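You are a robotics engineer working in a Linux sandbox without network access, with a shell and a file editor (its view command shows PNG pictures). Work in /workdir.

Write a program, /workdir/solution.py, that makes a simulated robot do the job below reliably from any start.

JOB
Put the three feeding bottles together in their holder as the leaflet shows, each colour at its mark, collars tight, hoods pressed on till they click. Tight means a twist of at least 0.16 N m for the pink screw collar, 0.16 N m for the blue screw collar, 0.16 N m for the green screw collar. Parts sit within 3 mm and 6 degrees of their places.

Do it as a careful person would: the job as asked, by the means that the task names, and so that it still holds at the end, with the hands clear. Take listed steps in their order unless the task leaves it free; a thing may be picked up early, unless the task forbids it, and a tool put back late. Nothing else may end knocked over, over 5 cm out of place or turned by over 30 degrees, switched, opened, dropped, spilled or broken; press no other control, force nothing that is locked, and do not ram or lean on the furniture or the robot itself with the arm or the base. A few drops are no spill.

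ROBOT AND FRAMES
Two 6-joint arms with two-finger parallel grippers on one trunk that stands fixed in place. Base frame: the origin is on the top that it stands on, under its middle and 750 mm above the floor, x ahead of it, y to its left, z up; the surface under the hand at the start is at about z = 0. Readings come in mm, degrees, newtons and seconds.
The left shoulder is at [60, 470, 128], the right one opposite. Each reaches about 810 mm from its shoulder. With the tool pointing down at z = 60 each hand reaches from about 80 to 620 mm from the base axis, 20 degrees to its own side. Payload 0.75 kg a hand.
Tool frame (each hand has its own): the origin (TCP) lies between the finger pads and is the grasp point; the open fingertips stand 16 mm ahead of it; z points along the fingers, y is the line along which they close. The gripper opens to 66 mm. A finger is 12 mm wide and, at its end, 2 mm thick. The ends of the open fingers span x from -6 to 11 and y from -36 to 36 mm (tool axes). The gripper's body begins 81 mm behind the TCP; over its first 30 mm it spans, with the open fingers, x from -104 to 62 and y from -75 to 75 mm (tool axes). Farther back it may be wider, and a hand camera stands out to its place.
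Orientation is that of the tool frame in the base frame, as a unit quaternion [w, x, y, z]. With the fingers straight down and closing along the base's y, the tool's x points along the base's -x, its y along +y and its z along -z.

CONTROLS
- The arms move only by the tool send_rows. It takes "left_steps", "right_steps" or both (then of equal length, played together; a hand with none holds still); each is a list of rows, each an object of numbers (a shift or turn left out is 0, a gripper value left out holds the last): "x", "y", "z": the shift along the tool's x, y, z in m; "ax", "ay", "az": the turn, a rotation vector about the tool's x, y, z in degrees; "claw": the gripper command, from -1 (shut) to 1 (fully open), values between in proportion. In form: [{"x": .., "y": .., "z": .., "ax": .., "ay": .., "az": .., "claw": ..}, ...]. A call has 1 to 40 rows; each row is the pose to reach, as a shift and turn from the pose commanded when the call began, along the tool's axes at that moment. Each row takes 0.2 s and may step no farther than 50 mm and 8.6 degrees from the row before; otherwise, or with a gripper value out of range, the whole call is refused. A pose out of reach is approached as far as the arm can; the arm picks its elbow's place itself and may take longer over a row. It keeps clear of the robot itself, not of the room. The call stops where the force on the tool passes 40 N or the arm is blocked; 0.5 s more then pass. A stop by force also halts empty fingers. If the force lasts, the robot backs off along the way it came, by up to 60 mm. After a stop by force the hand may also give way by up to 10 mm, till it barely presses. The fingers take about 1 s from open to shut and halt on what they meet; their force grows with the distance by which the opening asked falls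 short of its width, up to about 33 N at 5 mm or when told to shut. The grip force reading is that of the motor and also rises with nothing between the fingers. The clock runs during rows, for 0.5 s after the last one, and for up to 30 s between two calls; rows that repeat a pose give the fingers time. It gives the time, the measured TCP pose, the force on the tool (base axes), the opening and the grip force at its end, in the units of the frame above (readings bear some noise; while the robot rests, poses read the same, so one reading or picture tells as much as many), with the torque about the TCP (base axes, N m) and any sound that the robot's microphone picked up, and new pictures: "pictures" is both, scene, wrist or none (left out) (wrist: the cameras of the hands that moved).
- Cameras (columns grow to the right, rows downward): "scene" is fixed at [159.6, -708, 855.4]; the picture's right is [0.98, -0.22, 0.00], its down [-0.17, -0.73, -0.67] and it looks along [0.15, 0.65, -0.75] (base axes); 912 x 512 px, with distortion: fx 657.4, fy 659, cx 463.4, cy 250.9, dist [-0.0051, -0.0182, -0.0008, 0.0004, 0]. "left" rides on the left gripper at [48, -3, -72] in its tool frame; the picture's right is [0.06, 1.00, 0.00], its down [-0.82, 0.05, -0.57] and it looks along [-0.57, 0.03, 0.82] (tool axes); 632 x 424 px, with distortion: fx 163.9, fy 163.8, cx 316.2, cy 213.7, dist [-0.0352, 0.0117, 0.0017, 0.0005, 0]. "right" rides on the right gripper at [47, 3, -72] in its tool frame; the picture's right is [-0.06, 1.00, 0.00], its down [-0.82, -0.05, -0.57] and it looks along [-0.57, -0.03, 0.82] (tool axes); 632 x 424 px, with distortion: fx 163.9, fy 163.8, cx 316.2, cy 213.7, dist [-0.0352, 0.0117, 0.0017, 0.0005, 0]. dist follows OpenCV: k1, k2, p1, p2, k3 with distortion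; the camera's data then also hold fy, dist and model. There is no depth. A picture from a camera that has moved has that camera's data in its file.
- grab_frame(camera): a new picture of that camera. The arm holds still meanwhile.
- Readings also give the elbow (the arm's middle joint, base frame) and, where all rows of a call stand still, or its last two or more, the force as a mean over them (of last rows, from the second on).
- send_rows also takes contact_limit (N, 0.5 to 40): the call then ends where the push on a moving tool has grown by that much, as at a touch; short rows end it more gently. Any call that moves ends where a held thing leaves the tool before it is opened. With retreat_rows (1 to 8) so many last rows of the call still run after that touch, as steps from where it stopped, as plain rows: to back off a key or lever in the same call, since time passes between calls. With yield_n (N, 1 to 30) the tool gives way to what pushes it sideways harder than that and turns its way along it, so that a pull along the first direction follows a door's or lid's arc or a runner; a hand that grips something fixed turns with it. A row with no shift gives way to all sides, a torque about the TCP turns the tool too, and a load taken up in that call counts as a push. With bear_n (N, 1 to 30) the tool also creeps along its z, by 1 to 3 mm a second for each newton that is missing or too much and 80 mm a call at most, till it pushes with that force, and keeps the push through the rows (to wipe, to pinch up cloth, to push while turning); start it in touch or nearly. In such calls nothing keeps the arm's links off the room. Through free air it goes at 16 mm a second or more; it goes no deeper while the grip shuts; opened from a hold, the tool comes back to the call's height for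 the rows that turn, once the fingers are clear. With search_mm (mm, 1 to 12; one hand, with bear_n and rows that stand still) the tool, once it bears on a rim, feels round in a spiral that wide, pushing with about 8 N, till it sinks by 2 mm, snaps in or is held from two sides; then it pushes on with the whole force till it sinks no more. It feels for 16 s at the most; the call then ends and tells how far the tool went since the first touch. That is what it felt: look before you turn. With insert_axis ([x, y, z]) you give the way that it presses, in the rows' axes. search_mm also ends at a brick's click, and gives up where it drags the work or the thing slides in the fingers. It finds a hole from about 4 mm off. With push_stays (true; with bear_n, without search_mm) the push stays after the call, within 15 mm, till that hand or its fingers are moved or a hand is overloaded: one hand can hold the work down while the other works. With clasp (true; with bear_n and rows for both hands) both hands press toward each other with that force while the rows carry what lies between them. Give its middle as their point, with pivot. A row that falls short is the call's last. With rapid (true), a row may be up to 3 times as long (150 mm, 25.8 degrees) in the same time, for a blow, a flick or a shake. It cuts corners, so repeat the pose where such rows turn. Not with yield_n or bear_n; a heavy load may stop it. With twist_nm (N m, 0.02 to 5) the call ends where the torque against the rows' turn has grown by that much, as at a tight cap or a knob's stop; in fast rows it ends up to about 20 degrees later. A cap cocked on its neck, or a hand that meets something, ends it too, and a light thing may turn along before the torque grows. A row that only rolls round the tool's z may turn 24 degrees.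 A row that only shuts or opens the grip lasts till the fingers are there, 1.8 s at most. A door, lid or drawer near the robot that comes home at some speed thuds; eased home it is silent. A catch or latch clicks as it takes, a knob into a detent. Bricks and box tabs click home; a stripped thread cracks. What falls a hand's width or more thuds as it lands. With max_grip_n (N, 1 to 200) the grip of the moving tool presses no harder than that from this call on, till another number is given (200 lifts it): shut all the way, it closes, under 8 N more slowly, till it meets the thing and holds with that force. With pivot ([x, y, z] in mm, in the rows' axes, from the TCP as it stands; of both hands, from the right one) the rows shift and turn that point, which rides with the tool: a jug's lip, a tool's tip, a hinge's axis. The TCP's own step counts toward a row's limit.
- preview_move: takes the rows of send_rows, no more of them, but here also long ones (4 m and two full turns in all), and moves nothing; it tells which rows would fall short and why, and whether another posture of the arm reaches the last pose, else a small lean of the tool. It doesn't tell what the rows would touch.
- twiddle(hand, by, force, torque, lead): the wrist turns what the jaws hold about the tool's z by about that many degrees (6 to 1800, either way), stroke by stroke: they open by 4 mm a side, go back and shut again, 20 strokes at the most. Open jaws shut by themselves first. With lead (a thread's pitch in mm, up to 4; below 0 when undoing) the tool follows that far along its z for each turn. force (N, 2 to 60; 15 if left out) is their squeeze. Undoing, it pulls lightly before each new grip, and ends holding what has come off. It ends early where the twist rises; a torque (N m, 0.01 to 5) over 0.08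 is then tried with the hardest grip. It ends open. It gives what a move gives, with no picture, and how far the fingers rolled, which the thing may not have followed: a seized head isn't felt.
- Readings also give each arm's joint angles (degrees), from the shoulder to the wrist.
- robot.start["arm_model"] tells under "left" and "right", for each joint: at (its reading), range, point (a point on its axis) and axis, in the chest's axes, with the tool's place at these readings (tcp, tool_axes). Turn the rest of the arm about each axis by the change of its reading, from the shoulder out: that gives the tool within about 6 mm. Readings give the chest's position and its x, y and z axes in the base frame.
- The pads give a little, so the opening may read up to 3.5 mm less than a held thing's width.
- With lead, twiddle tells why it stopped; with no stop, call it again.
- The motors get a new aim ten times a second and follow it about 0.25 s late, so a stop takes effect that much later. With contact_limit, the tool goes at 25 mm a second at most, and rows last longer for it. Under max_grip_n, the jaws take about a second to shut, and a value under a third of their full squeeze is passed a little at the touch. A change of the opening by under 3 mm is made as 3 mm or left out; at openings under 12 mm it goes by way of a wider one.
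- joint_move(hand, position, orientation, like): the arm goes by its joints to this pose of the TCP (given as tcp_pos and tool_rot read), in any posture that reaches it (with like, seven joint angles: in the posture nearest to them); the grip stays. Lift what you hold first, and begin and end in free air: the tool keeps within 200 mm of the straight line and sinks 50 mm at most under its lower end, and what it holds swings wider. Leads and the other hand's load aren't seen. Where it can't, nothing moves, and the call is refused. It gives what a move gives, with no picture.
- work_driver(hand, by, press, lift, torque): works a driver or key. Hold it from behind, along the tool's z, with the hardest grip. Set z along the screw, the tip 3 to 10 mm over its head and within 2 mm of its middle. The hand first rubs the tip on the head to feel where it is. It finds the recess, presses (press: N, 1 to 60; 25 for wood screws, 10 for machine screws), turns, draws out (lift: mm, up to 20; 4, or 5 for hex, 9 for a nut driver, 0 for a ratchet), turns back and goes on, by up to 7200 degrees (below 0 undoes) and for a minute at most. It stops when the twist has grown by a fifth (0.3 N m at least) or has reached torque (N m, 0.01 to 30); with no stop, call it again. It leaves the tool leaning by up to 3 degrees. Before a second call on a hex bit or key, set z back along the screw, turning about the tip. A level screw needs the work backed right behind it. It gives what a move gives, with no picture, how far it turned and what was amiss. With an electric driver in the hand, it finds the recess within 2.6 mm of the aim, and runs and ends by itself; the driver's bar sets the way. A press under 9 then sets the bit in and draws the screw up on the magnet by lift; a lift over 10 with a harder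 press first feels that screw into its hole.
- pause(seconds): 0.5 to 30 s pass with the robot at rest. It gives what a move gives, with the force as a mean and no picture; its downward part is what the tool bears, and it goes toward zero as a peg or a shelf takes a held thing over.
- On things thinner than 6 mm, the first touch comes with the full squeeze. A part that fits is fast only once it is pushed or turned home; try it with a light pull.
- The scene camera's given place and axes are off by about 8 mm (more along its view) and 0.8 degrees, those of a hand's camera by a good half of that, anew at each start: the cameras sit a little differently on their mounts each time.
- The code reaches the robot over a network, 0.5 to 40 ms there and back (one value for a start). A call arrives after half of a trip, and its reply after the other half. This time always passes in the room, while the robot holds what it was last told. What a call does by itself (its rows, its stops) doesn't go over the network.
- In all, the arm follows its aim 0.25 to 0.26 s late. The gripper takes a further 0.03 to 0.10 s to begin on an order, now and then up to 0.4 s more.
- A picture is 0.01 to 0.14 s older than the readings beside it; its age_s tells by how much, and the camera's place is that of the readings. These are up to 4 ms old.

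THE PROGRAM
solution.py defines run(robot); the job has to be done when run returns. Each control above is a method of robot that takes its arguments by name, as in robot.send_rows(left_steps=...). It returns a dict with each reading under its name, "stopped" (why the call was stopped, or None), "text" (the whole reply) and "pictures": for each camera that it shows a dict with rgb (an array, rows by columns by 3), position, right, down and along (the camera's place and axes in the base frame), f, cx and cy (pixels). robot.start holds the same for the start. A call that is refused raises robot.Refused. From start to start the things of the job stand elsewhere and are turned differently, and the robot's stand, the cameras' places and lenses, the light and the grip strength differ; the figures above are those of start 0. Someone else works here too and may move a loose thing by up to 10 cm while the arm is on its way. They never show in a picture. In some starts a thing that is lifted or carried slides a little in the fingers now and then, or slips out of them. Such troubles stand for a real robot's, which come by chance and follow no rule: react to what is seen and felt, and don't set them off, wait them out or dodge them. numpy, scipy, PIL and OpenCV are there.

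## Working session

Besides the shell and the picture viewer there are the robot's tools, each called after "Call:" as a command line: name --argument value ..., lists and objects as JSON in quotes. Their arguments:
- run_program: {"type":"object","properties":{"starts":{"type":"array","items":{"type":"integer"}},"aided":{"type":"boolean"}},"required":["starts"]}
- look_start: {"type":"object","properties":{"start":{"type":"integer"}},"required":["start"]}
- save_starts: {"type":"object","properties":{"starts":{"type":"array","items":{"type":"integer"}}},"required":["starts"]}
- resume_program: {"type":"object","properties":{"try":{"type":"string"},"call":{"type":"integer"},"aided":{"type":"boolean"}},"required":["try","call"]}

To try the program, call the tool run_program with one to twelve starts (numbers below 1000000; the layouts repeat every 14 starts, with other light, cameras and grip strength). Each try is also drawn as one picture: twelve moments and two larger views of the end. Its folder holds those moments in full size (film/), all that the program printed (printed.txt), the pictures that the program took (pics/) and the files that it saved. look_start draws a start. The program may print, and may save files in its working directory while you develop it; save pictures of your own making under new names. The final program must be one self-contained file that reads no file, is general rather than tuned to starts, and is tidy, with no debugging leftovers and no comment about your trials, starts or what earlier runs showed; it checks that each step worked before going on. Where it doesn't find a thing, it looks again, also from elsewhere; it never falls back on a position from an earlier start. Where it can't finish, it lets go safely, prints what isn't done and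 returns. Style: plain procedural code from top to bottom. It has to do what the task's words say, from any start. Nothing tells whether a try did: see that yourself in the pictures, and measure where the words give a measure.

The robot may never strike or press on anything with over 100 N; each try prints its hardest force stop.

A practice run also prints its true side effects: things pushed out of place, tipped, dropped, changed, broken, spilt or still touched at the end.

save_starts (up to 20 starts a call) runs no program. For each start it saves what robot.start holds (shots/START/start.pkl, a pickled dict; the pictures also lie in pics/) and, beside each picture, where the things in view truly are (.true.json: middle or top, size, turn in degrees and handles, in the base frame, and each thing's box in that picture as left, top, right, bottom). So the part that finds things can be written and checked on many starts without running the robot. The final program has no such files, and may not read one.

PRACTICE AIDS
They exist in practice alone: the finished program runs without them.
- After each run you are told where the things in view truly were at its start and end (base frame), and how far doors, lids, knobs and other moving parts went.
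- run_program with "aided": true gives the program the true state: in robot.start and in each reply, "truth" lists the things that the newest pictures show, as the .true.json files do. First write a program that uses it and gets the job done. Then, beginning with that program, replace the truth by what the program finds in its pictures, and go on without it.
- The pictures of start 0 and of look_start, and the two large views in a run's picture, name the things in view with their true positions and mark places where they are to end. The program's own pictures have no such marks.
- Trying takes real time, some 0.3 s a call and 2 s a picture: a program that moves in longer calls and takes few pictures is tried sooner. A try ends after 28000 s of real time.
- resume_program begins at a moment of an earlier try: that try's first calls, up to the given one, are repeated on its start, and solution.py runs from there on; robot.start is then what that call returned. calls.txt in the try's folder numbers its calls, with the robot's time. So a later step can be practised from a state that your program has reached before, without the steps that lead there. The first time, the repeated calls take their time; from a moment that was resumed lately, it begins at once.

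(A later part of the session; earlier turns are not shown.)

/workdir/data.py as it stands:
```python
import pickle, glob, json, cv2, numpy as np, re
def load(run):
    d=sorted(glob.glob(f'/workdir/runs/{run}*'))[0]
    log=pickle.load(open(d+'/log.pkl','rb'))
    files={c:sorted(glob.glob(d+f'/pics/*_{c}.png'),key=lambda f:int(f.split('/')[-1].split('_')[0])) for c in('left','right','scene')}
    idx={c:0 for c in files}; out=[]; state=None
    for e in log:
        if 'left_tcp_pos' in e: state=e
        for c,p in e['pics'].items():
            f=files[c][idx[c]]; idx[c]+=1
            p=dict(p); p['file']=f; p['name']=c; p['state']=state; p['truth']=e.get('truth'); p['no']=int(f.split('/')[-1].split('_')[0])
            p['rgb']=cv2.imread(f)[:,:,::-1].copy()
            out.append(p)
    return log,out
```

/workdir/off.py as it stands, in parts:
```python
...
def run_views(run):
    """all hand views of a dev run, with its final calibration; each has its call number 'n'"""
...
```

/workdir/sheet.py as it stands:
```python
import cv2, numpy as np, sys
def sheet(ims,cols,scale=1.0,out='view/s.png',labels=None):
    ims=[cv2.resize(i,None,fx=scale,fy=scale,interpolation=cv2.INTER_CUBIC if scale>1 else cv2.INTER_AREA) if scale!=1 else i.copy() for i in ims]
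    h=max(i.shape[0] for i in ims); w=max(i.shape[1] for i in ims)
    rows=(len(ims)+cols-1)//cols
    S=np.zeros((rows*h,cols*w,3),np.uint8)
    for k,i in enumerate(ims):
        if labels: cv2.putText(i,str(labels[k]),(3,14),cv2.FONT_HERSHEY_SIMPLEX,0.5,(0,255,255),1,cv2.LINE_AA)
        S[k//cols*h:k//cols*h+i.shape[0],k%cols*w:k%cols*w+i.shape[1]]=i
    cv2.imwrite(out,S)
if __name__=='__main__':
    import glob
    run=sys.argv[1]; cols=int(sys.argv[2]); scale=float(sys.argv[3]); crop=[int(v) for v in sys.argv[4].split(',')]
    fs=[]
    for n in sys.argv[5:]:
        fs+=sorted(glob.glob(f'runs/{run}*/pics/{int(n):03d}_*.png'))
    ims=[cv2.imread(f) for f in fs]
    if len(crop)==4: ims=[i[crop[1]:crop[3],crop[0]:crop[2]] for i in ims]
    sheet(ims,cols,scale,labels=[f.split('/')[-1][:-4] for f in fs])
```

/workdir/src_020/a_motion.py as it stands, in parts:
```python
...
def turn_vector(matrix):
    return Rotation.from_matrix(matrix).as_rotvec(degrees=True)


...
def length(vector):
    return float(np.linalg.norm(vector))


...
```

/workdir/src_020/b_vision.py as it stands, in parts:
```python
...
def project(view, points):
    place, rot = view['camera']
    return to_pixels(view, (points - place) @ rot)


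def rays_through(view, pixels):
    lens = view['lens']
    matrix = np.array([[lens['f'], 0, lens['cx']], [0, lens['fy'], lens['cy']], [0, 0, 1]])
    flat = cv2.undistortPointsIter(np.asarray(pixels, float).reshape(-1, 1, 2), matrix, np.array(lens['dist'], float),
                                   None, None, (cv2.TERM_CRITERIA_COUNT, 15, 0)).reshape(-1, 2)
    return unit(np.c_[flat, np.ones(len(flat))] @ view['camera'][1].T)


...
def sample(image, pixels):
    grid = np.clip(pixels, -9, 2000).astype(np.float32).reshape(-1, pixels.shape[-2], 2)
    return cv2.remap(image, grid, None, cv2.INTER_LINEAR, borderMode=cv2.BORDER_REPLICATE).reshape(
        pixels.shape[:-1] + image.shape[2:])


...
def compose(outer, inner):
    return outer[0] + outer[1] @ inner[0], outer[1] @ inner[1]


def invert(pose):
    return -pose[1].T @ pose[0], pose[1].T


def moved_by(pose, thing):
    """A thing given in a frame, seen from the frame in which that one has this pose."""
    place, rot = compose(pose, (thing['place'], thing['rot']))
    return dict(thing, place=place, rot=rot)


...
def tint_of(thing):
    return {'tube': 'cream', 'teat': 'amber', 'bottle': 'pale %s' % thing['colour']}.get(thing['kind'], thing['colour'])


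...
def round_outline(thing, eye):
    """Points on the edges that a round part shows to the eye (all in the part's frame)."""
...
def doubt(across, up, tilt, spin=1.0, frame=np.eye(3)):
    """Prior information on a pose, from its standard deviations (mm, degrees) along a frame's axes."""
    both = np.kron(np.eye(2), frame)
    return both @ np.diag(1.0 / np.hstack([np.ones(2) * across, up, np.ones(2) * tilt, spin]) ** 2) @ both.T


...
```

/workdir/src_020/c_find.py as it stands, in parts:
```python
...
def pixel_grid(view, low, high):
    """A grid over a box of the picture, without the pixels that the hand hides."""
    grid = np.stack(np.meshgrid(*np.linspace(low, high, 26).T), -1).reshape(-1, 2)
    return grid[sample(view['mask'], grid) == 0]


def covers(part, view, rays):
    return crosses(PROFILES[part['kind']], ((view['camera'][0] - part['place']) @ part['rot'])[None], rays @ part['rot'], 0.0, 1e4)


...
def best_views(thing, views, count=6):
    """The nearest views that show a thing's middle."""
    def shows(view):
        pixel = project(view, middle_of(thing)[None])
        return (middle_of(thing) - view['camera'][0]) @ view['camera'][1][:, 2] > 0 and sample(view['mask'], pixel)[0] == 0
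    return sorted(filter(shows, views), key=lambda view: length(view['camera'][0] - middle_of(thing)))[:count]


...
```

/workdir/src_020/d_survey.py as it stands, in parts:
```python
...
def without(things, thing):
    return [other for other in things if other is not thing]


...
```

Call:
run_program --starts '[111,117,120,128,105,107,136,102,123,122,127,130]' --aided true

```text
start 111: the program ran to its end; ended at 85 s after 39 calls; force stops 0; side effects: none; picture: runs/023_start111/film.png
truly, at the start (base frame, mm): bottle holder middle [276.0, 178.0, 17.0], turned -90.0 degrees; pink feeding bottle middle [370.0, 445.0, 64.0], turned -90.0 degrees; air vent tube middle [289.0, 343.0, 45.0], turned 17.0 degrees; rubber teat middle [232.0, -20.0, 28.0], turned -90.0 degrees; blue feeding bottle middle [370.0, 370.0, 64.0], turned -90.0 degrees; air vent tube middle [227.0, 342.0, 45.0], turned 102.0 degrees; rubber teat middle [240.0, -111.0, 28.0], turned 106.0 degrees; green feeding bottle middle [331.0, 549.0, 64.0], turned -66.0 degrees; air vent tube middle [192.0, 435.0, 45.0], turned 103.0 degrees; rubber teat middle [215.0, -218.0, 25.0], turned 81.0 degrees; pink screw collar middle [298.0, -182.0, 21.0], turned 0.0 degrees; pink teat hood middle [405.0, -95.0, 29.0], turned -90.0 degrees; blue screw collar middle [315.0, -20.0, 21.0], turned -90.0 degrees; blue teat hood middle [405.0, -170.0, 29.0], turned -90.0 degrees; green screw collar middle [315.0, -95.0, 21.0], turned -90.0 degrees; green teat hood middle [405.0, -20.0, 29.0], turned -90.0 degrees
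truly, at the end (base frame, mm): bottle holder middle [276.0, 178.0, 17.0], turned -90.0 degrees; pink feeding bottle middle [370.0, 445.0, 64.0], turned -90.0 degrees; air vent tube middle [289.0, 343.0, 45.0], turned 17.0 degrees; rubber teat middle [232.0, -20.0, 28.0], turned -90.0 degrees; blue feeding bottle middle [370.0, 370.0, 64.0], turned -90.0 degrees; air vent tube middle [227.0, 342.0, 45.0], turned 102.0 degrees; rubber teat middle [240.0, -111.0, 28.0], turned 106.0 degrees; green feeding bottle middle [331.0, 549.0, 64.0], turned -66.0 degrees; air vent tube middle [192.0, 435.0, 45.0], turned 103.0 degrees; rubber teat middle [215.0, -218.0, 25.0], turned 81.0 degrees; pink screw collar middle [298.0, -182.0, 21.0], turned 0.0 degrees; pink teat hood middle [405.0, -95.0, 29.0], turned -90.0 degrees; blue screw collar middle [315.0, -20.0, 21.0], turned -90.0 degrees; blue teat hood middle [405.0, -170.0, 29.0], turned -90.0 degrees; green screw collar middle [315.0, -95.0, 21.0], turned -90.0 degrees; green teat hood middle [405.0, -20.0, 29.0], turned -90.0 degrees
lacking [('tube', None)]
sim 86 real 430 cpu 77 calls 40 mem 184

start 117: the program ran to its end; ended at 88 s after 39 calls; force stops 0; side effects: none; picture: runs/023_start117/film.png
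truly, at the start (base frame, mm): bottle holder middle [215.0, 156.0, 17.0], turned -39.0 degrees; pink feeding bottle middle [370.0, 445.0, 64.0], turned -90.0 degrees; air vent tube middle [203.0, 511.0, 45.0], turned -100.0 degrees; rubber teat middle [216.0, -23.0, 28.0], turned 151.0 degrees; blue feeding bottle middle [370.0, 370.0, 64.0], turned -90.0 degrees; air vent tube middle [250.0, 445.0, 45.0], turned -90.0 degrees; rubber teat middle [232.0, -95.0, 28.0], turned -90.0 degrees; green feeding bottle middle [370.0, 520.0, 64.0], turned -90.0 degrees; air vent tube middle [234.0, 374.0, 45.0], turned 30.0 degrees; rubber teat middle [224.0, -205.0, 28.0], turned -53.0 degrees; pink screw collar middle [315.0, -170.0, 21.0], turned -90.0 degrees; pink teat hood middle [405.0, -95.0, 29.0], turned -90.0 degrees; blue screw collar middle [302.0, -11.0, 21.0], turned 4.0 degrees; blue teat hood middle [405.0, -170.0, 29.0], turned -90.0 degrees; green screw collar middle [326.0, -89.0, 21.0], turned 179.0 degrees; green teat hood middle [405.0, -20.0, 29.0], turned -90.0 degrees
truly, at the end (base frame, mm): bottle holder middle [215.0, 156.0, 17.0], turned -39.0 degrees; pink feeding bottle middle [370.0, 445.0, 64.0], turned -90.0 degrees; air vent tube middle [203.0, 511.0, 45.0], turned -100.0 degrees; rubber teat middle [216.0, -23.0, 28.0], turned 151.0 degrees; blue feeding bottle middle [370.0, 370.0, 64.0], turned -90.0 degrees; air vent tube middle [250.0, 445.0, 45.0], turned -90.0 degrees; rubber teat middle [232.0, -95.0, 28.0], turned -90.0 degrees; green feeding bottle middle [370.0, 520.0, 64.0], turned -90.0 degrees; air vent tube middle [234.0, 374.0, 45.0], turned 30.0 degrees; rubber teat middle [224.0, -205.0, 28.0], turned -53.0 degrees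; pink screw collar middle [315.0, -170.0, 21.0], turned -90.0 degrees; pink teat hood middle [405.0, -95.0, 29.0], turned -90.0 degrees; blue screw collar middle [302.0, -11.0, 21.0], turned 4.0 degrees; blue teat hood middle [405.0, -170.0, 29.0], turned -90.0 degrees; green screw collar middle [326.0, -89.0, 21.0], turned 179.0 degrees; green teat hood middle [405.0, -20.0, 29.0], turned -90.0 degrees
lacking [('tube', None)]
sim 88 real 425 cpu 71 calls 40 mem 183

start 120: the program ran to its end; ended at 86 s after 39 calls; force stops 0; side effects: none; picture: runs/023_start120/film.png
truly, at the start (base frame, mm): bottle holder middle [259.0, 171.0, 17.0], turned -88.0 degrees; pink feeding bottle middle [359.0, 442.0, 64.0], turned -91.0 degrees; air vent tube middle [262.0, 515.0, 45.0], turned -139.0 degrees; rubber teat middle [246.0, 2.0, 28.0], turned -17.0 degrees; blue feeding bottle middle [358.0, 367.0, 64.0], turned -91.0 degrees; air vent tube middle [239.0, 444.0, 45.0], turned -91.0 degrees; rubber teat middle [177.0, -29.0, 24.0], turned 138.0 degrees; green feeding bottle middle [376.0, 535.0, 64.0], turned -117.0 degrees; air vent tube middle [291.0, 347.0, 45.0], turned 135.0 degrees; rubber teat middle [218.0, -147.0, 28.0], turned -32.0 degrees; pink screw collar middle [302.0, -187.0, 21.0], turned 97.0 degrees; pink teat hood middle [405.0, -95.0, 29.0], turned -90.0 degrees; blue screw collar middle [315.0, -20.0, 21.0], turned -90.0 degrees; blue teat hood middle [405.0, -170.0, 29.0], turned -90.0 degrees; green screw collar middle [336.0, -111.0, 21.0], turned -176.0 degrees; green teat hood middle [405.0, -20.0, 29.0], turned -90.0 degrees
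truly, at the end (base frame, mm): bottle holder middle [259.0, 171.0, 17.0], turned -88.0 degrees; pink feeding bottle middle [359.0, 442.0, 64.0], turned -91.0 degrees; air vent tube middle [262.0, 515.0, 45.0], turned -139.0 degrees; rubber teat middle [246.0, 2.0, 28.0], turned -17.0 degrees; blue feeding bottle middle [358.0, 367.0, 64.0], turned -91.0 degrees; air vent tube middle [239.0, 444.0, 45.0], turned -91.0 degrees; rubber teat middle [177.0, -29.0, 24.0], turned 138.0 degrees; green feeding bottle middle [376.0, 535.0, 64.0], turned -117.0 degrees; air vent tube middle [291.0, 347.0, 45.0], turned 135.0 degrees; rubber teat middle [218.0, -147.0, 28.0], turned -32.0 degrees; pink screw collar middle [302.0, -187.0, 21.0], turned 97.0 degrees; pink teat hood middle [405.0, -95.0, 29.0], turned -90.0 degrees; blue screw collar middle [315.0, -20.0, 21.0], turned -90.0 degrees; blue teat hood middle [405.0, -170.0, 29.0], turned -90.0 degrees; green screw collar middle [336.0, -111.0, 21.0], turned -176.0 degrees; green teat hood middle [405.0, -20.0, 29.0], turned -90.0 degrees
lacking [('tube', None)]
sim 86 real 419 cpu 71 calls 40 mem 184

start 128: the program ran to its end; ended at 87 s after 39 calls; force stops 0; side effects: none; picture: runs/023_start128/film.png
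truly, at the start (base frame, mm): bottle holder middle [256.0, 164.0, 17.0], turned -85.0 degrees; pink feeding bottle middle [362.0, 451.0, 64.0], turned -91.0 degrees; air vent tube middle [265.0, 412.0, 45.0], turned -173.0 degrees; rubber teat middle [231.0, -7.0, 28.0], turned -20.0 degrees; blue feeding bottle middle [361.0, 377.0, 64.0], turned -91.0 degrees; air vent tube middle [189.0, 410.0, 45.0], turned 168.0 degrees; rubber teat middle [208.0, -85.0, 28.0], turned 44.0 degrees; green feeding bottle middle [364.0, 526.0, 64.0], turned -91.0 degrees; air vent tube middle [239.0, 309.0, 19.0], turned 100.0 degrees; rubber teat middle [206.0, -220.0, 25.0], turned -67.0 degrees; pink screw collar middle [315.0, -170.0, 21.0], turned -90.0 degrees; pink teat hood middle [405.0, -95.0, 29.0], turned -90.0 degrees; blue screw collar middle [315.0, -20.0, 21.0], turned -90.0 degrees; blue teat hood middle [405.0, -170.0, 29.0], turned -90.0 degrees; green screw collar middle [315.0, -95.0, 21.0], turned -90.0 degrees; green teat hood middle [405.0, -20.0, 29.0], turned -90.0 degrees
truly, at the end (base frame, mm): bottle holder middle [256.0, 164.0, 17.0], turned -85.0 degrees; pink feeding bottle middle [362.0, 451.0, 64.0], turned -91.0 degrees; air vent tube middle [265.0, 412.0, 45.0], turned -173.0 degrees; rubber teat middle [231.0, -7.0, 28.0], turned -20.0 degrees; blue feeding bottle middle [361.0, 377.0, 64.0], turned -91.0 degrees; air vent tube middle [189.0, 410.0, 45.0], turned 168.0 degrees; rubber teat middle [208.0, -85.0, 28.0], turned 44.0 degrees; green feeding bottle middle [364.0, 526.0, 64.0], turned -91.0 degrees; air vent tube middle [239.0, 309.0, 19.0], turned 100.0 degrees; rubber teat middle [206.0, -220.0, 25.0], turned -67.0 degrees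; pink screw collar middle [315.0, -170.0, 21.0], turned -90.0 degrees; pink teat hood middle [405.0, -95.0, 29.0], turned -90.0 degrees; blue screw collar middle [315.0, -20.0, 21.0], turned -90.0 degrees; blue teat hood middle [405.0, -170.0, 29.0], turned -90.0 degrees; green screw collar middle [315.0, -95.0, 21.0], turned -90.0 degrees; green teat hood middle [405.0, -20.0, 29.0], turned -90.0 degrees
lacking [('collar', 'pink')]
sim 87 real 423 cpu 74 calls 40 mem 184

start 105: the program ran to its end; ended at 86 s after 39 calls; force stops 0; side effects: none; picture: runs/023_start105/film.png
truly, at the start (base frame, mm): bottle holder middle [212.0, 190.0, 17.0], turned 124.0 degrees; pink feeding bottle middle [370.0, 445.0, 64.0], turned -90.0 degrees; air vent tube middle [282.0, 540.0, 45.0], turned 119.0 degrees; rubber teat middle [208.0, -30.0, 28.0], turned -58.0 degrees; blue feeding bottle middle [370.0, 370.0, 64.0], turned -90.0 degrees; air vent tube middle [203.0, 453.0, 18.0], turned 64.0 degrees; rubber teat middle [202.0, -105.0, 28.0], turned -141.0 degrees; green feeding bottle middle [405.0, 516.0, 64.0], turned -94.0 degrees; air vent tube middle [228.0, 359.0, 45.0], turned 173.0 degrees; rubber teat middle [180.0, -195.0, 28.0], turned -152.0 degrees; pink screw collar middle [285.0, -192.0, 21.0], turned 92.0 degrees; pink teat hood middle [392.0, -124.0, 29.0], turned -88.0 degrees; blue screw collar middle [283.0, -28.0, 21.0], turned 80.0 degrees; blue teat hood middle [394.0, -199.0, 29.0], turned -88.0 degrees; green screw collar middle [302.0, -127.0, 21.0], turned -88.0 degrees; green teat hood middle [390.0, -49.0, 29.0], turned -88.0 degrees
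truly, at the end (base frame, mm): bottle holder middle [212.0, 190.0, 17.0], turned 124.0 degrees; pink feeding bottle middle [370.0, 445.0, 64.0], turned -90.0 degrees; air vent tube middle [282.0, 540.0, 45.0], turned 119.0 degrees; rubber teat middle [208.0, -30.0, 28.0], turned -58.0 degrees; blue feeding bottle middle [370.0, 370.0, 64.0], turned -90.0 degrees; air vent tube middle [203.0, 453.0, 18.0], turned 64.0 degrees; rubber teat middle [202.0, -105.0, 28.0], turned -141.0 degrees; green feeding bottle middle [405.0, 516.0, 64.0], turned -94.0 degrees; air vent tube middle [228.0, 359.0, 45.0], turned 173.0 degrees; rubber teat middle [180.0, -195.0, 28.0], turned -152.0 degrees; pink screw collar middle [285.0, -192.0, 21.0], turned 92.0 degrees; pink teat hood middle [392.0, -124.0, 29.0], turned -88.0 degrees; blue screw collar middle [283.0, -28.0, 21.0], turned 80.0 degrees; blue teat hood middle [394.0, -199.0, 29.0], turned -88.0 degrees; green screw collar middle [302.0, -127.0, 21.0], turned -88.0 degrees; green teat hood middle [390.0, -49.0, 29.0], turned -88.0 degrees
lacking [('tube', None)]
sim 86 real 417 cpu 68 calls 40 mem 181

start 107: the program ran to its end; ended at 88 s after 39 calls; force stops 0; side effects: none; picture: runs/023_start107/film.png
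truly, at the start (base frame, mm): bottle holder middle [261.0, 166.0, 17.0], turned -86.0 degrees; pink feeding bottle middle [370.0, 445.0, 64.0], turned -90.0 degrees; air vent tube middle [288.0, 491.0, 45.0], turned -125.0 degrees; rubber teat middle [176.0, -36.0, 24.0], turned -25.0 degrees; blue feeding bottle middle [370.0, 370.0, 64.0], turned -90.0 degrees; air vent tube middle [181.0, 372.0, 37.0], turned 151.0 degrees; rubber teat middle [251.0, -106.0, 28.0], turned -169.0 degrees; green feeding bottle middle [372.0, 550.0, 64.0], turned -106.0 degrees; air vent tube middle [305.0, 418.0, 45.0], turned 11.0 degrees; rubber teat middle [232.0, -170.0, 28.0], turned -90.0 degrees; pink screw collar middle [335.0, -199.0, 21.0], turned -34.0 degrees; pink teat hood middle [405.0, -95.0, 29.0], turned -90.0 degrees; blue screw collar middle [315.0, -20.0, 21.0], turned -90.0 degrees; blue teat hood middle [405.0, -170.0, 29.0], turned -90.0 degrees; green screw collar middle [315.0, -95.0, 21.0], turned -90.0 degrees; green teat hood middle [405.0, -20.0, 29.0], turned -90.0 degrees
truly, at the end (base frame, mm): bottle holder middle [261.0, 166.0, 17.0], turned -86.0 degrees; pink feeding bottle middle [370.0, 445.0, 64.0], turned -90.0 degrees; air vent tube middle [288.0, 491.0, 45.0], turned -125.0 degrees; rubber teat middle [176.0, -36.0, 24.0], turned -25.0 degrees; blue feeding bottle middle [370.0, 370.0, 64.0], turned -90.0 degrees; air vent tube middle [181.0, 372.0, 37.0], turned 151.0 degrees; rubber teat middle [251.0, -106.0, 28.0], turned -169.0 degrees; green feeding bottle middle [372.0, 550.0, 64.0], turned -106.0 degrees; air vent tube middle [305.0, 418.0, 45.0], turned 11.0 degrees; rubber teat middle [232.0, -170.0, 28.0], turned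 -90.0 degrees; pink screw collar middle [335.0, -199.0, 21.0], turned -34.0 degrees; pink teat hood middle [405.0, -95.0, 29.0], turned -90.0 degrees; blue screw collar middle [315.0, -20.0, 21.0], turned -90.0 degrees; blue teat hood middle [405.0, -170.0, 29.0], turned -90.0 degrees; green screw collar middle [315.0, -95.0, 21.0], turned -90.0 degrees; green teat hood middle [405.0, -20.0, 29.0], turned -90.0 degrees
lacking []
sim 88 real 370 cpu 55 calls 40 mem 184

start 136: the program ran to its end; ended at 87 s after 39 calls; force stops 0; side effects: none; picture: runs/023_start136/film.png
truly, at the start (base frame, mm): bottle holder middle [273.0, 172.0, 17.0], turned 90.0 degrees; pink feeding bottle middle [354.0, 461.0, 64.0], turned -84.0 degrees; air vent tube middle [253.0, 558.0, 45.0], turned 55.0 degrees; rubber teat middle [237.0, -38.0, 28.0], turned 101.0 degrees; blue feeding bottle middle [361.0, 387.0, 64.0], turned -84.0 degrees; air vent tube middle [195.0, 448.0, 45.0], turned -30.0 degrees; rubber teat middle [237.0, -128.0, 28.0], turned -165.0 degrees; green feeding bottle middle [346.0, 536.0, 64.0], turned -84.0 degrees; air vent tube middle [268.0, 409.0, 45.0], turned 64.0 degrees; rubber teat middle [179.0, -212.0, 24.0], turned 109.0 degrees; pink screw collar middle [303.0, -200.0, 21.0], turned -53.0 degrees; pink teat hood middle [405.0, -95.0, 29.0], turned -90.0 degrees; blue screw collar middle [335.0, -2.0, 21.0], turned 62.0 degrees; blue teat hood middle [405.0, -170.0, 29.0], turned -90.0 degrees; green screw collar middle [315.0, -95.0, 21.0], turned -90.0 degrees; green teat hood middle [405.0, -20.0, 29.0], turned -90.0 degrees
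truly, at the end (base frame, mm): bottle holder middle [273.0, 172.0, 17.0], turned 90.0 degrees; pink feeding bottle middle [354.0, 461.0, 64.0], turned -84.0 degrees; air vent tube middle [253.0, 558.0, 45.0], turned 55.0 degrees; rubber teat middle [237.0, -38.0, 28.0], turned 101.0 degrees; blue feeding bottle middle [361.0, 387.0, 64.0], turned -84.0 degrees; air vent tube middle [195.0, 448.0, 45.0], turned -30.0 degrees; rubber teat middle [237.0, -128.0, 28.0], turned -165.0 degrees; green feeding bottle middle [346.0, 536.0, 64.0], turned -84.0 degrees; air vent tube middle [268.0, 409.0, 45.0], turned 64.0 degrees; rubber teat middle [179.0, -212.0, 24.0], turned 109.0 degrees; pink screw collar middle [303.0, -200.0, 21.0], turned -53.0 degrees; pink teat hood middle [405.0, -95.0, 29.0], turned -90.0 degrees; blue screw collar middle [335.0, -2.0, 21.0], turned 62.0 degrees; blue teat hood middle [405.0, -170.0, 29.0], turned -90.0 degrees; green screw collar middle [315.0, -95.0, 21.0], turned -90.0 degrees; green teat hood middle [405.0, -20.0, 29.0], turned -90.0 degrees
lacking []
sim 87 real 359 cpu 57 calls 40 mem 185

start 102: the program ran to its end; ended at 88 s after 39 calls; force stops 0; side effects: none; picture: runs/023_start102/film.png
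truly, at the start (base frame, mm): bottle holder middle [227.0, 168.0, 17.0], turned -91.0 degrees; pink feeding bottle middle [370.0, 445.0, 64.0], turned -90.0 degrees; air vent tube middle [208.0, 533.0, 45.0], turned 31.0 degrees; rubber teat middle [253.0, -34.0, 28.0], turned -25.0 degrees; blue feeding bottle middle [370.0, 370.0, 64.0], turned -90.0 degrees; air vent tube middle [205.0, 405.0, 45.0], turned -135.0 degrees; rubber teat middle [182.0, -36.0, 26.0], turned 72.0 degrees; green feeding bottle middle [400.0, 547.0, 64.0], turned 11.0 degrees; air vent tube middle [279.0, 529.0, 45.0], turned 124.0 degrees; rubber teat middle [240.0, -120.0, 28.0], turned -173.0 degrees; pink screw collar middle [315.0, -170.0, 21.0], turned -90.0 degrees; pink teat hood middle [405.0, -95.0, 29.0], turned -90.0 degrees; blue screw collar middle [315.0, -20.0, 21.0], turned -90.0 degrees; blue teat hood middle [405.0, -170.0, 29.0], turned -90.0 degrees; green screw collar middle [315.0, -95.0, 21.0], turned -90.0 degrees; green teat hood middle [405.0, -20.0, 29.0], turned -90.0 degrees
truly, at the end (base frame, mm): bottle holder middle [227.0, 168.0, 17.0], turned -91.0 degrees; pink feeding bottle middle [370.0, 445.0, 64.0], turned -90.0 degrees; air vent tube middle [208.0, 533.0, 45.0], turned 31.0 degrees; rubber teat middle [253.0, -34.0, 28.0], turned -25.0 degrees; blue feeding bottle middle [370.0, 370.0, 64.0], turned -90.0 degrees; air vent tube middle [205.0, 405.0, 45.0], turned -135.0 degrees; rubber teat middle [182.0, -36.0, 26.0], turned 72.0 degrees; green feeding bottle middle [400.0, 547.0, 64.0], turned 11.0 degrees; air vent tube middle [279.0, 529.0, 45.0], turned 124.0 degrees; rubber teat middle [240.0, -120.0, 28.0], turned -173.0 degrees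; pink screw collar middle [315.0, -170.0, 21.0], turned -90.0 degrees; pink teat hood middle [405.0, -95.0, 29.0], turned -90.0 degrees; blue screw collar middle [315.0, -20.0, 21.0], turned -90.0 degrees; blue teat hood middle [405.0, -170.0, 29.0], turned -90.0 degrees; green screw collar middle [315.0, -95.0, 21.0], turned -90.0 degrees; green teat hood middle [405.0, -20.0, 29.0], turned -90.0 degrees
lacking [('tube', None)]
sim 88 real 417 cpu 70 calls 40 mem 181

start 123: the program ran to its end; ended at 85 s after 39 calls; force stops 0; side effects: none; picture: runs/023_start123/film.png
truly, at the start (base frame, mm): bottle holder middle [239.0, 192.0, 17.0], turned -90.0 degrees; pink feeding bottle middle [338.0, 448.0, 64.0], turned -77.0 degrees; air vent tube middle [207.0, 464.0, 19.0], turned 166.0 degrees; rubber teat middle [232.0, -17.0, 28.0], turned 14.0 degrees; blue feeding bottle middle [370.0, 370.0, 64.0], turned -90.0 degrees; air vent tube middle [248.0, 488.0, 45.0], turned -151.0 degrees; rubber teat middle [187.0, -106.0, 28.0], turned -85.0 degrees; green feeding bottle middle [370.0, 520.0, 64.0], turned -90.0 degrees; air vent tube middle [156.0, 350.0, 13.0], turned 59.0 degrees; rubber teat middle [224.0, -169.0, 28.0], turned 167.0 degrees; pink screw collar middle [306.0, -191.0, 21.0], turned 82.0 degrees; pink teat hood middle [383.0, -125.0, 29.0], turned -94.0 degrees; blue screw collar middle [298.0, -44.0, 21.0], turned -94.0 degrees; blue teat hood middle [378.0, -200.0, 29.0], turned -94.0 degrees; green screw collar middle [293.0, -119.0, 21.0], turned -94.0 degrees; green teat hood middle [388.0, -50.0, 29.0], turned -94.0 degrees
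truly, at the end (base frame, mm): bottle holder middle [239.0, 192.0, 17.0], turned -90.0 degrees; pink feeding bottle middle [338.0, 448.0, 64.0], turned -77.0 degrees; air vent tube middle [207.0, 464.0, 19.0], turned 166.0 degrees; rubber teat middle [232.0, -17.0, 28.0], turned 14.0 degrees; blue feeding bottle middle [370.0, 370.0, 64.0], turned -90.0 degrees; air vent tube middle [248.0, 488.0, 45.0], turned -151.0 degrees; rubber teat middle [187.0, -106.0, 28.0], turned -85.0 degrees; green feeding bottle middle [370.0, 520.0, 64.0], turned -90.0 degrees; air vent tube middle [156.0, 350.0, 13.0], turned 59.0 degrees; rubber teat middle [224.0, -169.0, 28.0], turned 167.0 degrees; pink screw collar middle [306.0, -191.0, 21.0], turned 82.0 degrees; pink teat hood middle [383.0, -125.0, 29.0], turned -94.0 degrees; blue screw collar middle [298.0, -44.0, 21.0], turned -94.0 degrees; blue teat hood middle [378.0, -200.0, 29.0], turned -94.0 degrees; green screw collar middle [293.0, -119.0, 21.0], turned -94.0 degrees; green teat hood middle [388.0, -50.0, 29.0], turned -94.0 degrees
lacking []
sim 85 real 419 cpu 71 calls 40 mem 183

start 122: the program ran to its end; ended at 89 s after 39 calls; force stops 0; side effects: none; picture: runs/023_start122/film.png
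truly, at the start (base frame, mm): bottle holder middle [273.0, 172.0, 17.0], turned 90.0 degrees; pink feeding bottle middle [354.0, 461.0, 64.0], turned -84.0 degrees; air vent tube middle [253.0, 558.0, 45.0], turned 55.0 degrees; rubber teat middle [237.0, -38.0, 28.0], turned 101.0 degrees; blue feeding bottle middle [361.0, 387.0, 64.0], turned -84.0 degrees; air vent tube middle [195.0, 448.0, 45.0], turned -30.0 degrees; rubber teat middle [237.0, -128.0, 28.0], turned -165.0 degrees; green feeding bottle middle [346.0, 536.0, 64.0], turned -84.0 degrees; air vent tube middle [268.0, 409.0, 45.0], turned 64.0 degrees; rubber teat middle [179.0, -213.0, 24.0], turned 109.0 degrees; pink screw collar middle [303.0, -200.0, 21.0], turned -53.0 degrees; pink teat hood middle [405.0, -95.0, 29.0], turned -90.0 degrees; blue screw collar middle [335.0, -2.0, 21.0], turned 62.0 degrees; blue teat hood middle [405.0, -170.0, 29.0], turned -90.0 degrees; green screw collar middle [315.0, -95.0, 21.0], turned -90.0 degrees; green teat hood middle [405.0, -20.0, 29.0], turned -90.0 degrees
truly, at the end (base frame, mm): bottle holder middle [273.0, 172.0, 17.0], turned 90.0 degrees; pink feeding bottle middle [354.0, 461.0, 64.0], turned -84.0 degrees; air vent tube middle [253.0, 558.0, 45.0], turned 55.0 degrees; rubber teat middle [237.0, -38.0, 28.0], turned 101.0 degrees; blue feeding bottle middle [361.0, 387.0, 64.0], turned -84.0 degrees; air vent tube middle [195.0, 448.0, 45.0], turned -30.0 degrees; rubber teat middle [237.0, -128.0, 28.0], turned -165.0 degrees; green feeding bottle middle [346.0, 536.0, 64.0], turned -84.0 degrees; air vent tube middle [268.0, 409.0, 45.0], turned 64.0 degrees; rubber teat middle [179.0, -213.0, 24.0], turned 109.0 degrees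; pink screw collar middle [303.0, -200.0, 21.0], turned -53.0 degrees; pink teat hood middle [405.0, -95.0, 29.0], turned -90.0 degrees; blue screw collar middle [335.0, -2.0, 21.0], turned 62.0 degrees; blue teat hood middle [405.0, -170.0, 29.0], turned -90.0 degrees; green screw collar middle [315.0, -95.0, 21.0], turned -90.0 degrees; green teat hood middle [405.0, -20.0, 29.0], turned -90.0 degrees
lacking [('tube', None)]
sim 89 real 422 cpu 71 calls 40 mem 183

start 127: the program ran to its end; ended at 90 s after 39 calls; force stops 0; side effects: none; picture: runs/023_start127/film.png
truly, at the start (base frame, mm): bottle holder middle [238.0, 180.0, 17.0], turned -81.0 degrees; pink feeding bottle middle [370.0, 445.0, 64.0], turned -90.0 degrees; air vent tube middle [249.0, 461.0, 45.0], turned 99.0 degrees; rubber teat middle [193.0, -53.0, 28.0], turned -77.0 degrees; blue feeding bottle middle [370.0, 370.0, 64.0], turned -90.0 degrees; air vent tube middle [193.0, 401.0, 45.0], turned -91.0 degrees; rubber teat middle [220.0, -108.0, 28.0], turned -87.0 degrees; green feeding bottle middle [403.0, 540.0, 64.0], turned -102.0 degrees; air vent tube middle [285.0, 354.0, 45.0], turned -21.0 degrees; rubber teat middle [222.0, -165.0, 28.0], turned 173.0 degrees; pink screw collar middle [307.0, -178.0, 21.0], turned -87.0 degrees; pink teat hood middle [392.0, -98.0, 29.0], turned -87.0 degrees; blue screw collar middle [298.0, -29.0, 21.0], turned -87.0 degrees; blue teat hood middle [397.0, -173.0, 29.0], turned -87.0 degrees; green screw collar middle [302.0, -103.0, 21.0], turned -87.0 degrees; green teat hood middle [388.0, -23.0, 29.0], turned -87.0 degrees
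truly, at the end (base frame, mm): bottle holder middle [238.0, 180.0, 17.0], turned -81.0 degrees; pink feeding bottle middle [370.0, 445.0, 64.0], turned -90.0 degrees; air vent tube middle [249.0, 461.0, 45.0], turned 99.0 degrees; rubber teat middle [193.0, -53.0, 28.0], turned -77.0 degrees; blue feeding bottle middle [370.0, 370.0, 64.0], turned -90.0 degrees; air vent tube middle [193.0, 401.0, 45.0], turned -91.0 degrees; rubber teat middle [220.0, -108.0, 28.0], turned -87.0 degrees; green feeding bottle middle [403.0, 540.0, 64.0], turned -102.0 degrees; air vent tube middle [285.0, 354.0, 45.0], turned -21.0 degrees; rubber teat middle [222.0, -165.0, 28.0], turned 173.0 degrees; pink screw collar middle [307.0, -178.0, 21.0], turned -87.0 degrees; pink teat hood middle [392.0, -98.0, 29.0], turned -87.0 degrees; blue screw collar middle [298.0, -29.0, 21.0], turned -87.0 degrees; blue teat hood middle [397.0, -173.0, 29.0], turned -87.0 degrees; green screw collar middle [302.0, -103.0, 21.0], turned -87.0 degrees; green teat hood middle [388.0, -23.0, 29.0], turned -87.0 degrees
lacking []
sim 90 real 454 cpu 85 calls 40 mem 184

start 130: the program ran to its end; ended at 89 s after 39 calls; force stops 0; side effects: none; picture: runs/023_start130/film.png
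truly, at the start (base frame, mm): bottle holder middle [227.0, 168.0, 17.0], turned -91.0 degrees; pink feeding bottle middle [370.0, 445.0, 64.0], turned -90.0 degrees; air vent tube middle [208.0, 533.0, 45.0], turned 31.0 degrees; rubber teat middle [253.0, -34.0, 28.0], turned -25.0 degrees; blue feeding bottle middle [370.0, 370.0, 64.0], turned -90.0 degrees; air vent tube middle [205.0, 405.0, 45.0], turned -135.0 degrees; rubber teat middle [182.0, -36.0, 26.0], turned 72.0 degrees; green feeding bottle middle [400.0, 547.0, 64.0], turned 11.0 degrees; air vent tube middle [279.0, 529.0, 45.0], turned 124.0 degrees; rubber teat middle [240.0, -120.0, 28.0], turned -173.0 degrees; pink screw collar middle [315.0, -170.0, 21.0], turned -90.0 degrees; pink teat hood middle [405.0, -95.0, 29.0], turned -90.0 degrees; blue screw collar middle [315.0, -20.0, 21.0], turned -90.0 degrees; blue teat hood middle [405.0, -170.0, 29.0], turned -90.0 degrees; green screw collar middle [315.0, -95.0, 21.0], turned -90.0 degrees; green teat hood middle [405.0, -20.0, 29.0], turned -90.0 degrees
truly, at the end (base frame, mm): bottle holder middle [227.0, 168.0, 17.0], turned -91.0 degrees; pink feeding bottle middle [370.0, 445.0, 64.0], turned -90.0 degrees; air vent tube middle [208.0, 533.0, 45.0], turned 31.0 degrees; rubber teat middle [253.0, -34.0, 28.0], turned -25.0 degrees; blue feeding bottle middle [370.0, 370.0, 64.0], turned -90.0 degrees; air vent tube middle [205.0, 405.0, 45.0], turned -135.0 degrees; rubber teat middle [182.0, -36.0, 26.0], turned 72.0 degrees; green feeding bottle middle [400.0, 547.0, 64.0], turned 11.0 degrees; air vent tube middle [279.0, 529.0, 45.0], turned 124.0 degrees; rubber teat middle [240.0, -120.0, 28.0], turned -173.0 degrees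; pink screw collar middle [315.0, -170.0, 21.0], turned -90.0 degrees; pink teat hood middle [405.0, -95.0, 29.0], turned -90.0 degrees; blue screw collar middle [315.0, -20.0, 21.0], turned -90.0 degrees; blue teat hood middle [405.0, -170.0, 29.0], turned -90.0 degrees; green screw collar middle [315.0, -95.0, 21.0], turned -90.0 degrees; green teat hood middle [405.0, -20.0, 29.0], turned -90.0 degrees
lacking []
sim 89 real 435 cpu 74 calls 40 mem 184
```

```bash
cd /workdir
ls -d runs/02[123]* | tr '\n' ' '; cat > t12.py <<'EOF'
exec(open("off.py").read())
import os
def survey_set(run):
    V=run_views(run);ns=[n for n in V.calls if 0<n<=39]
    for h in HANDS: arms[h]['whites']=[]
    [V[n] for n in ns];vs=[V[n] for n in ns]
    tr={}
    for e in V.log[:40]:
        for t in e.get('truth') or []: tr[(t['name'],tuple(np.round(np.array(t['centre'])/8)))]=t
    parts=[p for p in map(from_truth,tr.values()) if p]
    hold=[p for p in parts if p['kind']=='holder'][0]
    T=compose((scene['holder']['place'],scene['holder']['rot']),invert((hold['place'],hold['rot'])))
    if length(turn_vector(T[1]))>30: T=(scene['holder']['place']-hold['place'],np.eye(3))
    return vs,[moved_by(T,p) for p in parts if p['kind']!='holder']
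if __name__=='__main__':
  for run in sys.argv[1:]:
    vs,parts=survey_set(run);out={}
    for p in parts:
        if p['tilt']>5: continue
        p=fit(p,best_views(p,vs),doubt(3,1,1),8,without(parts,p))
        for v in best_views(p,vs,4):
            eye=v['camera'][0];o=project(v,p['place']+round_outline(p,(eye-p['place'])@p['rot'])[0]@p['rot'].T);g=pixel_grid(v,o.min(0),o.max(0))
            if len(g)<50: continue
            c=np.all([covers(p,v,rays_through(v,g+d)) for d in ((1.5,0),(-1.5,0),(0,1.5),(0,-1.5))],0)
            if c.sum()>10: out.setdefault((tint_of(p),v['hand'][0]),[]).append(sample(v['image'],g[c]))
    print(run,'white',[np.median(arms[h]['whites'],0) for h in HANDS])
    for k in (('cream','l'),('amber','l'),('amber','r'),('pale pink','l'),('pink','r')):
        if k in out:
            hsv=cv2.cvtColor(np.vstack(out[k])[None],cv2.COLOR_RGB2HSV)[0];hsv[:,0]=(hsv[:,0]+100)%360-100
            q=np.percentile(hsv,(10,50,90),axis=0)
            print('   %-10s'%k[0],k[1],'h %d %d %d'%tuple(q[:,0]),' s %.2f %.2f %.2f'%tuple(q[:,1]),' v %.2f %.2f %.2f'%tuple(q[:,2]))
EOF
python3 t12.py 023_start111 023_start117 023_start120 023_start128 023_start105 023_start102 023_start122 023_start107 023_start123
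```

```text
runs/023_start102 runs/023_start105 runs/023_start107 runs/023_start111 runs/023_start117 runs/023_start120 runs/023_start122 runs/023_start123 runs/023_start127 runs/023_start128 runs/023_start130 runs/023_start136 023_start111 white [array([1.03, 1.  , 0.96], dtype=float32), array([1.05, 1.  , 0.95], dtype=float32)]
   cream      l h 54 73 212  s 0.03 0.09 0.19  v 0.94 0.99 1.02
   amber      l h 42 44 50  s 0.20 0.31 0.38  v 0.92 0.96 0.97
   amber      r h 40 42 43  s 0.30 0.38 0.47  v 0.82 0.88 0.93
   pale pink  l h -28 -17 10  s 0.05 0.12 0.16  v 0.84 0.91 0.99
   pink       r h -37 -24 -15  s 0.11 0.18 0.28  v 0.81 0.92 0.95
023_start117 white [array([1.02, 1.  , 0.98], dtype=float32), array([1.01, 1.01, 0.98], dtype=float32)]
   cream      l h 52 53 60  s 0.10 0.14 0.22  v 0.86 0.95 0.98
   amber      l h 40 42 46  s 0.25 0.33 0.44  v 0.91 0.96 0.98
   amber      r h 37 40 43  s 0.29 0.39 0.49  v 0.81 0.89 0.98
   pale pink  l h -23 -18 -10  s 0.09 0.15 0.20  v 0.77 0.84 0.91
   pink       r h -36 -26 -20  s 0.13 0.21 0.30  v 0.76 0.94 0.98
023_start120 white [array([1.  , 1.01, 0.99], dtype=float32), array([1.01, 1.  , 0.99], dtype=float32)]
   cream      l h 47 56 59  s 0.02 0.12 0.21  v 0.92 0.99 1.00
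   amber      l h 40 42 45  s 0.23 0.36 0.45  v 0.86 0.94 1.00
   amber      r h 35 39 42  s 0.33 0.41 0.53  v 0.72 0.85 0.93
   pale pink  l h -39 -24 -15  s 0.08 0.15 0.22  v 0.80 0.89 0.96
   pink       r h -27 -22 -15  s 0.16 0.22 0.34  v 0.73 0.93 0.99
023_start128 white [array([1., 1., 1.], dtype=float32), array([1.06, 1.  , 0.95], dtype=float32)]
   cream      l h 49 51 62  s 0.09 0.17 0.24  v 0.90 0.97 1.00
   amber      l h 39 41 43  s 0.29 0.37 0.44  v 0.89 0.95 0.99
   amber      r h 38 41 51  s 0.28 0.38 0.47  v 0.84 0.92 0.94
   pale pink  l h -20 -15 -9  s 0.10 0.16 0.21  v 0.78 0.86 0.95
   pink       r h -60 -30 -21  s 0.09 0.17 0.29  v 0.85 0.94 0.97
023_start105 white [array([1.01, 0.99, 1.  ], dtype=float32), array([0.98, 1.  , 1.02], dtype=float32)]
   cream      l h 52 61 91  s 0.04 0.12 0.20  v 0.90 0.99 1.01
   amber      l h 39 42 44  s 0.27 0.36 0.44  v 0.92 0.98 0.99
   amber      r h 35 39 42  s 0.29 0.38 0.49  v 0.74 0.84 0.91
   pale pink  l h -36 -26 -17  s 0.09 0.16 0.22  v 0.76 0.86 0.93
   pink       r h -29 -26 -24  s 0.15 0.21 0.30  v 0.77 0.91 0.98
023_start102 white [array([1.04, 1.  , 0.96], dtype=float32), array([1.01, 1.  , 0.99], dtype=float32)]
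   cream      l h 51 77 98  s 0.07 0.14 0.25  v 0.93 0.99 1.00
   amber      l h 37 39 44  s 0.32 0.40 0.46  v 0.89 0.93 0.96
   amber      r h 36 39 41  s 0.33 0.42 0.51  v 0.69 0.76 0.84
   pale pink  l h -24 -16 -8  s 0.08 0.19 0.26  v 0.79 0.89 0.95
   pink       r h -25 -23 -20  s 0.19 0.24 0.34  v 0.68 0.84 0.92
023_start122 white [array([1.01, 1.  , 0.99], dtype=float32), array([0.99, 1.  , 1.  ], dtype=float32)]
   cream      l h 51 53 67  s 0.09 0.15 0.22  v 0.83 0.96 1.00
   amber      l h 39 41 42  s 0.29 0.36 0.40  v 0.83 0.87 0.91
   amber      r h 38 40 42  s 0.27 0.34 0.43  v 0.82 0.90 0.96
   pale pink  l h -30 -22 -16  s 0.09 0.15 0.21  v 0.76 0.84 0.93
   pink       r h -48 -31 -25  s 0.11 0.20 0.31  v 0.77 0.94 1.00
023_start107 white [array([0.98, 1.  , 1.02], dtype=float32), array([0.99, 1.01, 1.  ], dtype=float32)]
   cream      l h 47 49 51  s 0.16 0.20 0.26  v 0.74 0.80 0.86
   amber      r h 35 39 41  s 0.33 0.42 0.53  v 0.68 0.78 0.84
   pale pink  l h -20 -15 -8  s 0.12 0.19 0.25  v 0.63 0.69 0.76
   pink       r h -26 -23 -19  s 0.18 0.24 0.35  v 0.68 0.87 0.96
023_start123 white [array([0.99, 1.  , 1.01], dtype=float32), array([0.95, 0.99, 1.06], dtype=float32)]
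   cream      l h 52 53 55  s 0.11 0.17 0.20  v 0.84 0.94 1.01
   amber      l h 38 40 41  s 0.26 0.34 0.42  v 0.87 0.91 0.94
   amber      r h 36 39 41  s 0.28 0.37 0.45  v 0.76 0.84 0.90
   pale pink  l h -37 -27 -23  s 0.08 0.13 0.20  v 0.77 0.86 0.94
   pink       r h -32 -30 -27  s 0.17 0.22 0.30  v 0.77 0.93 1.01
```

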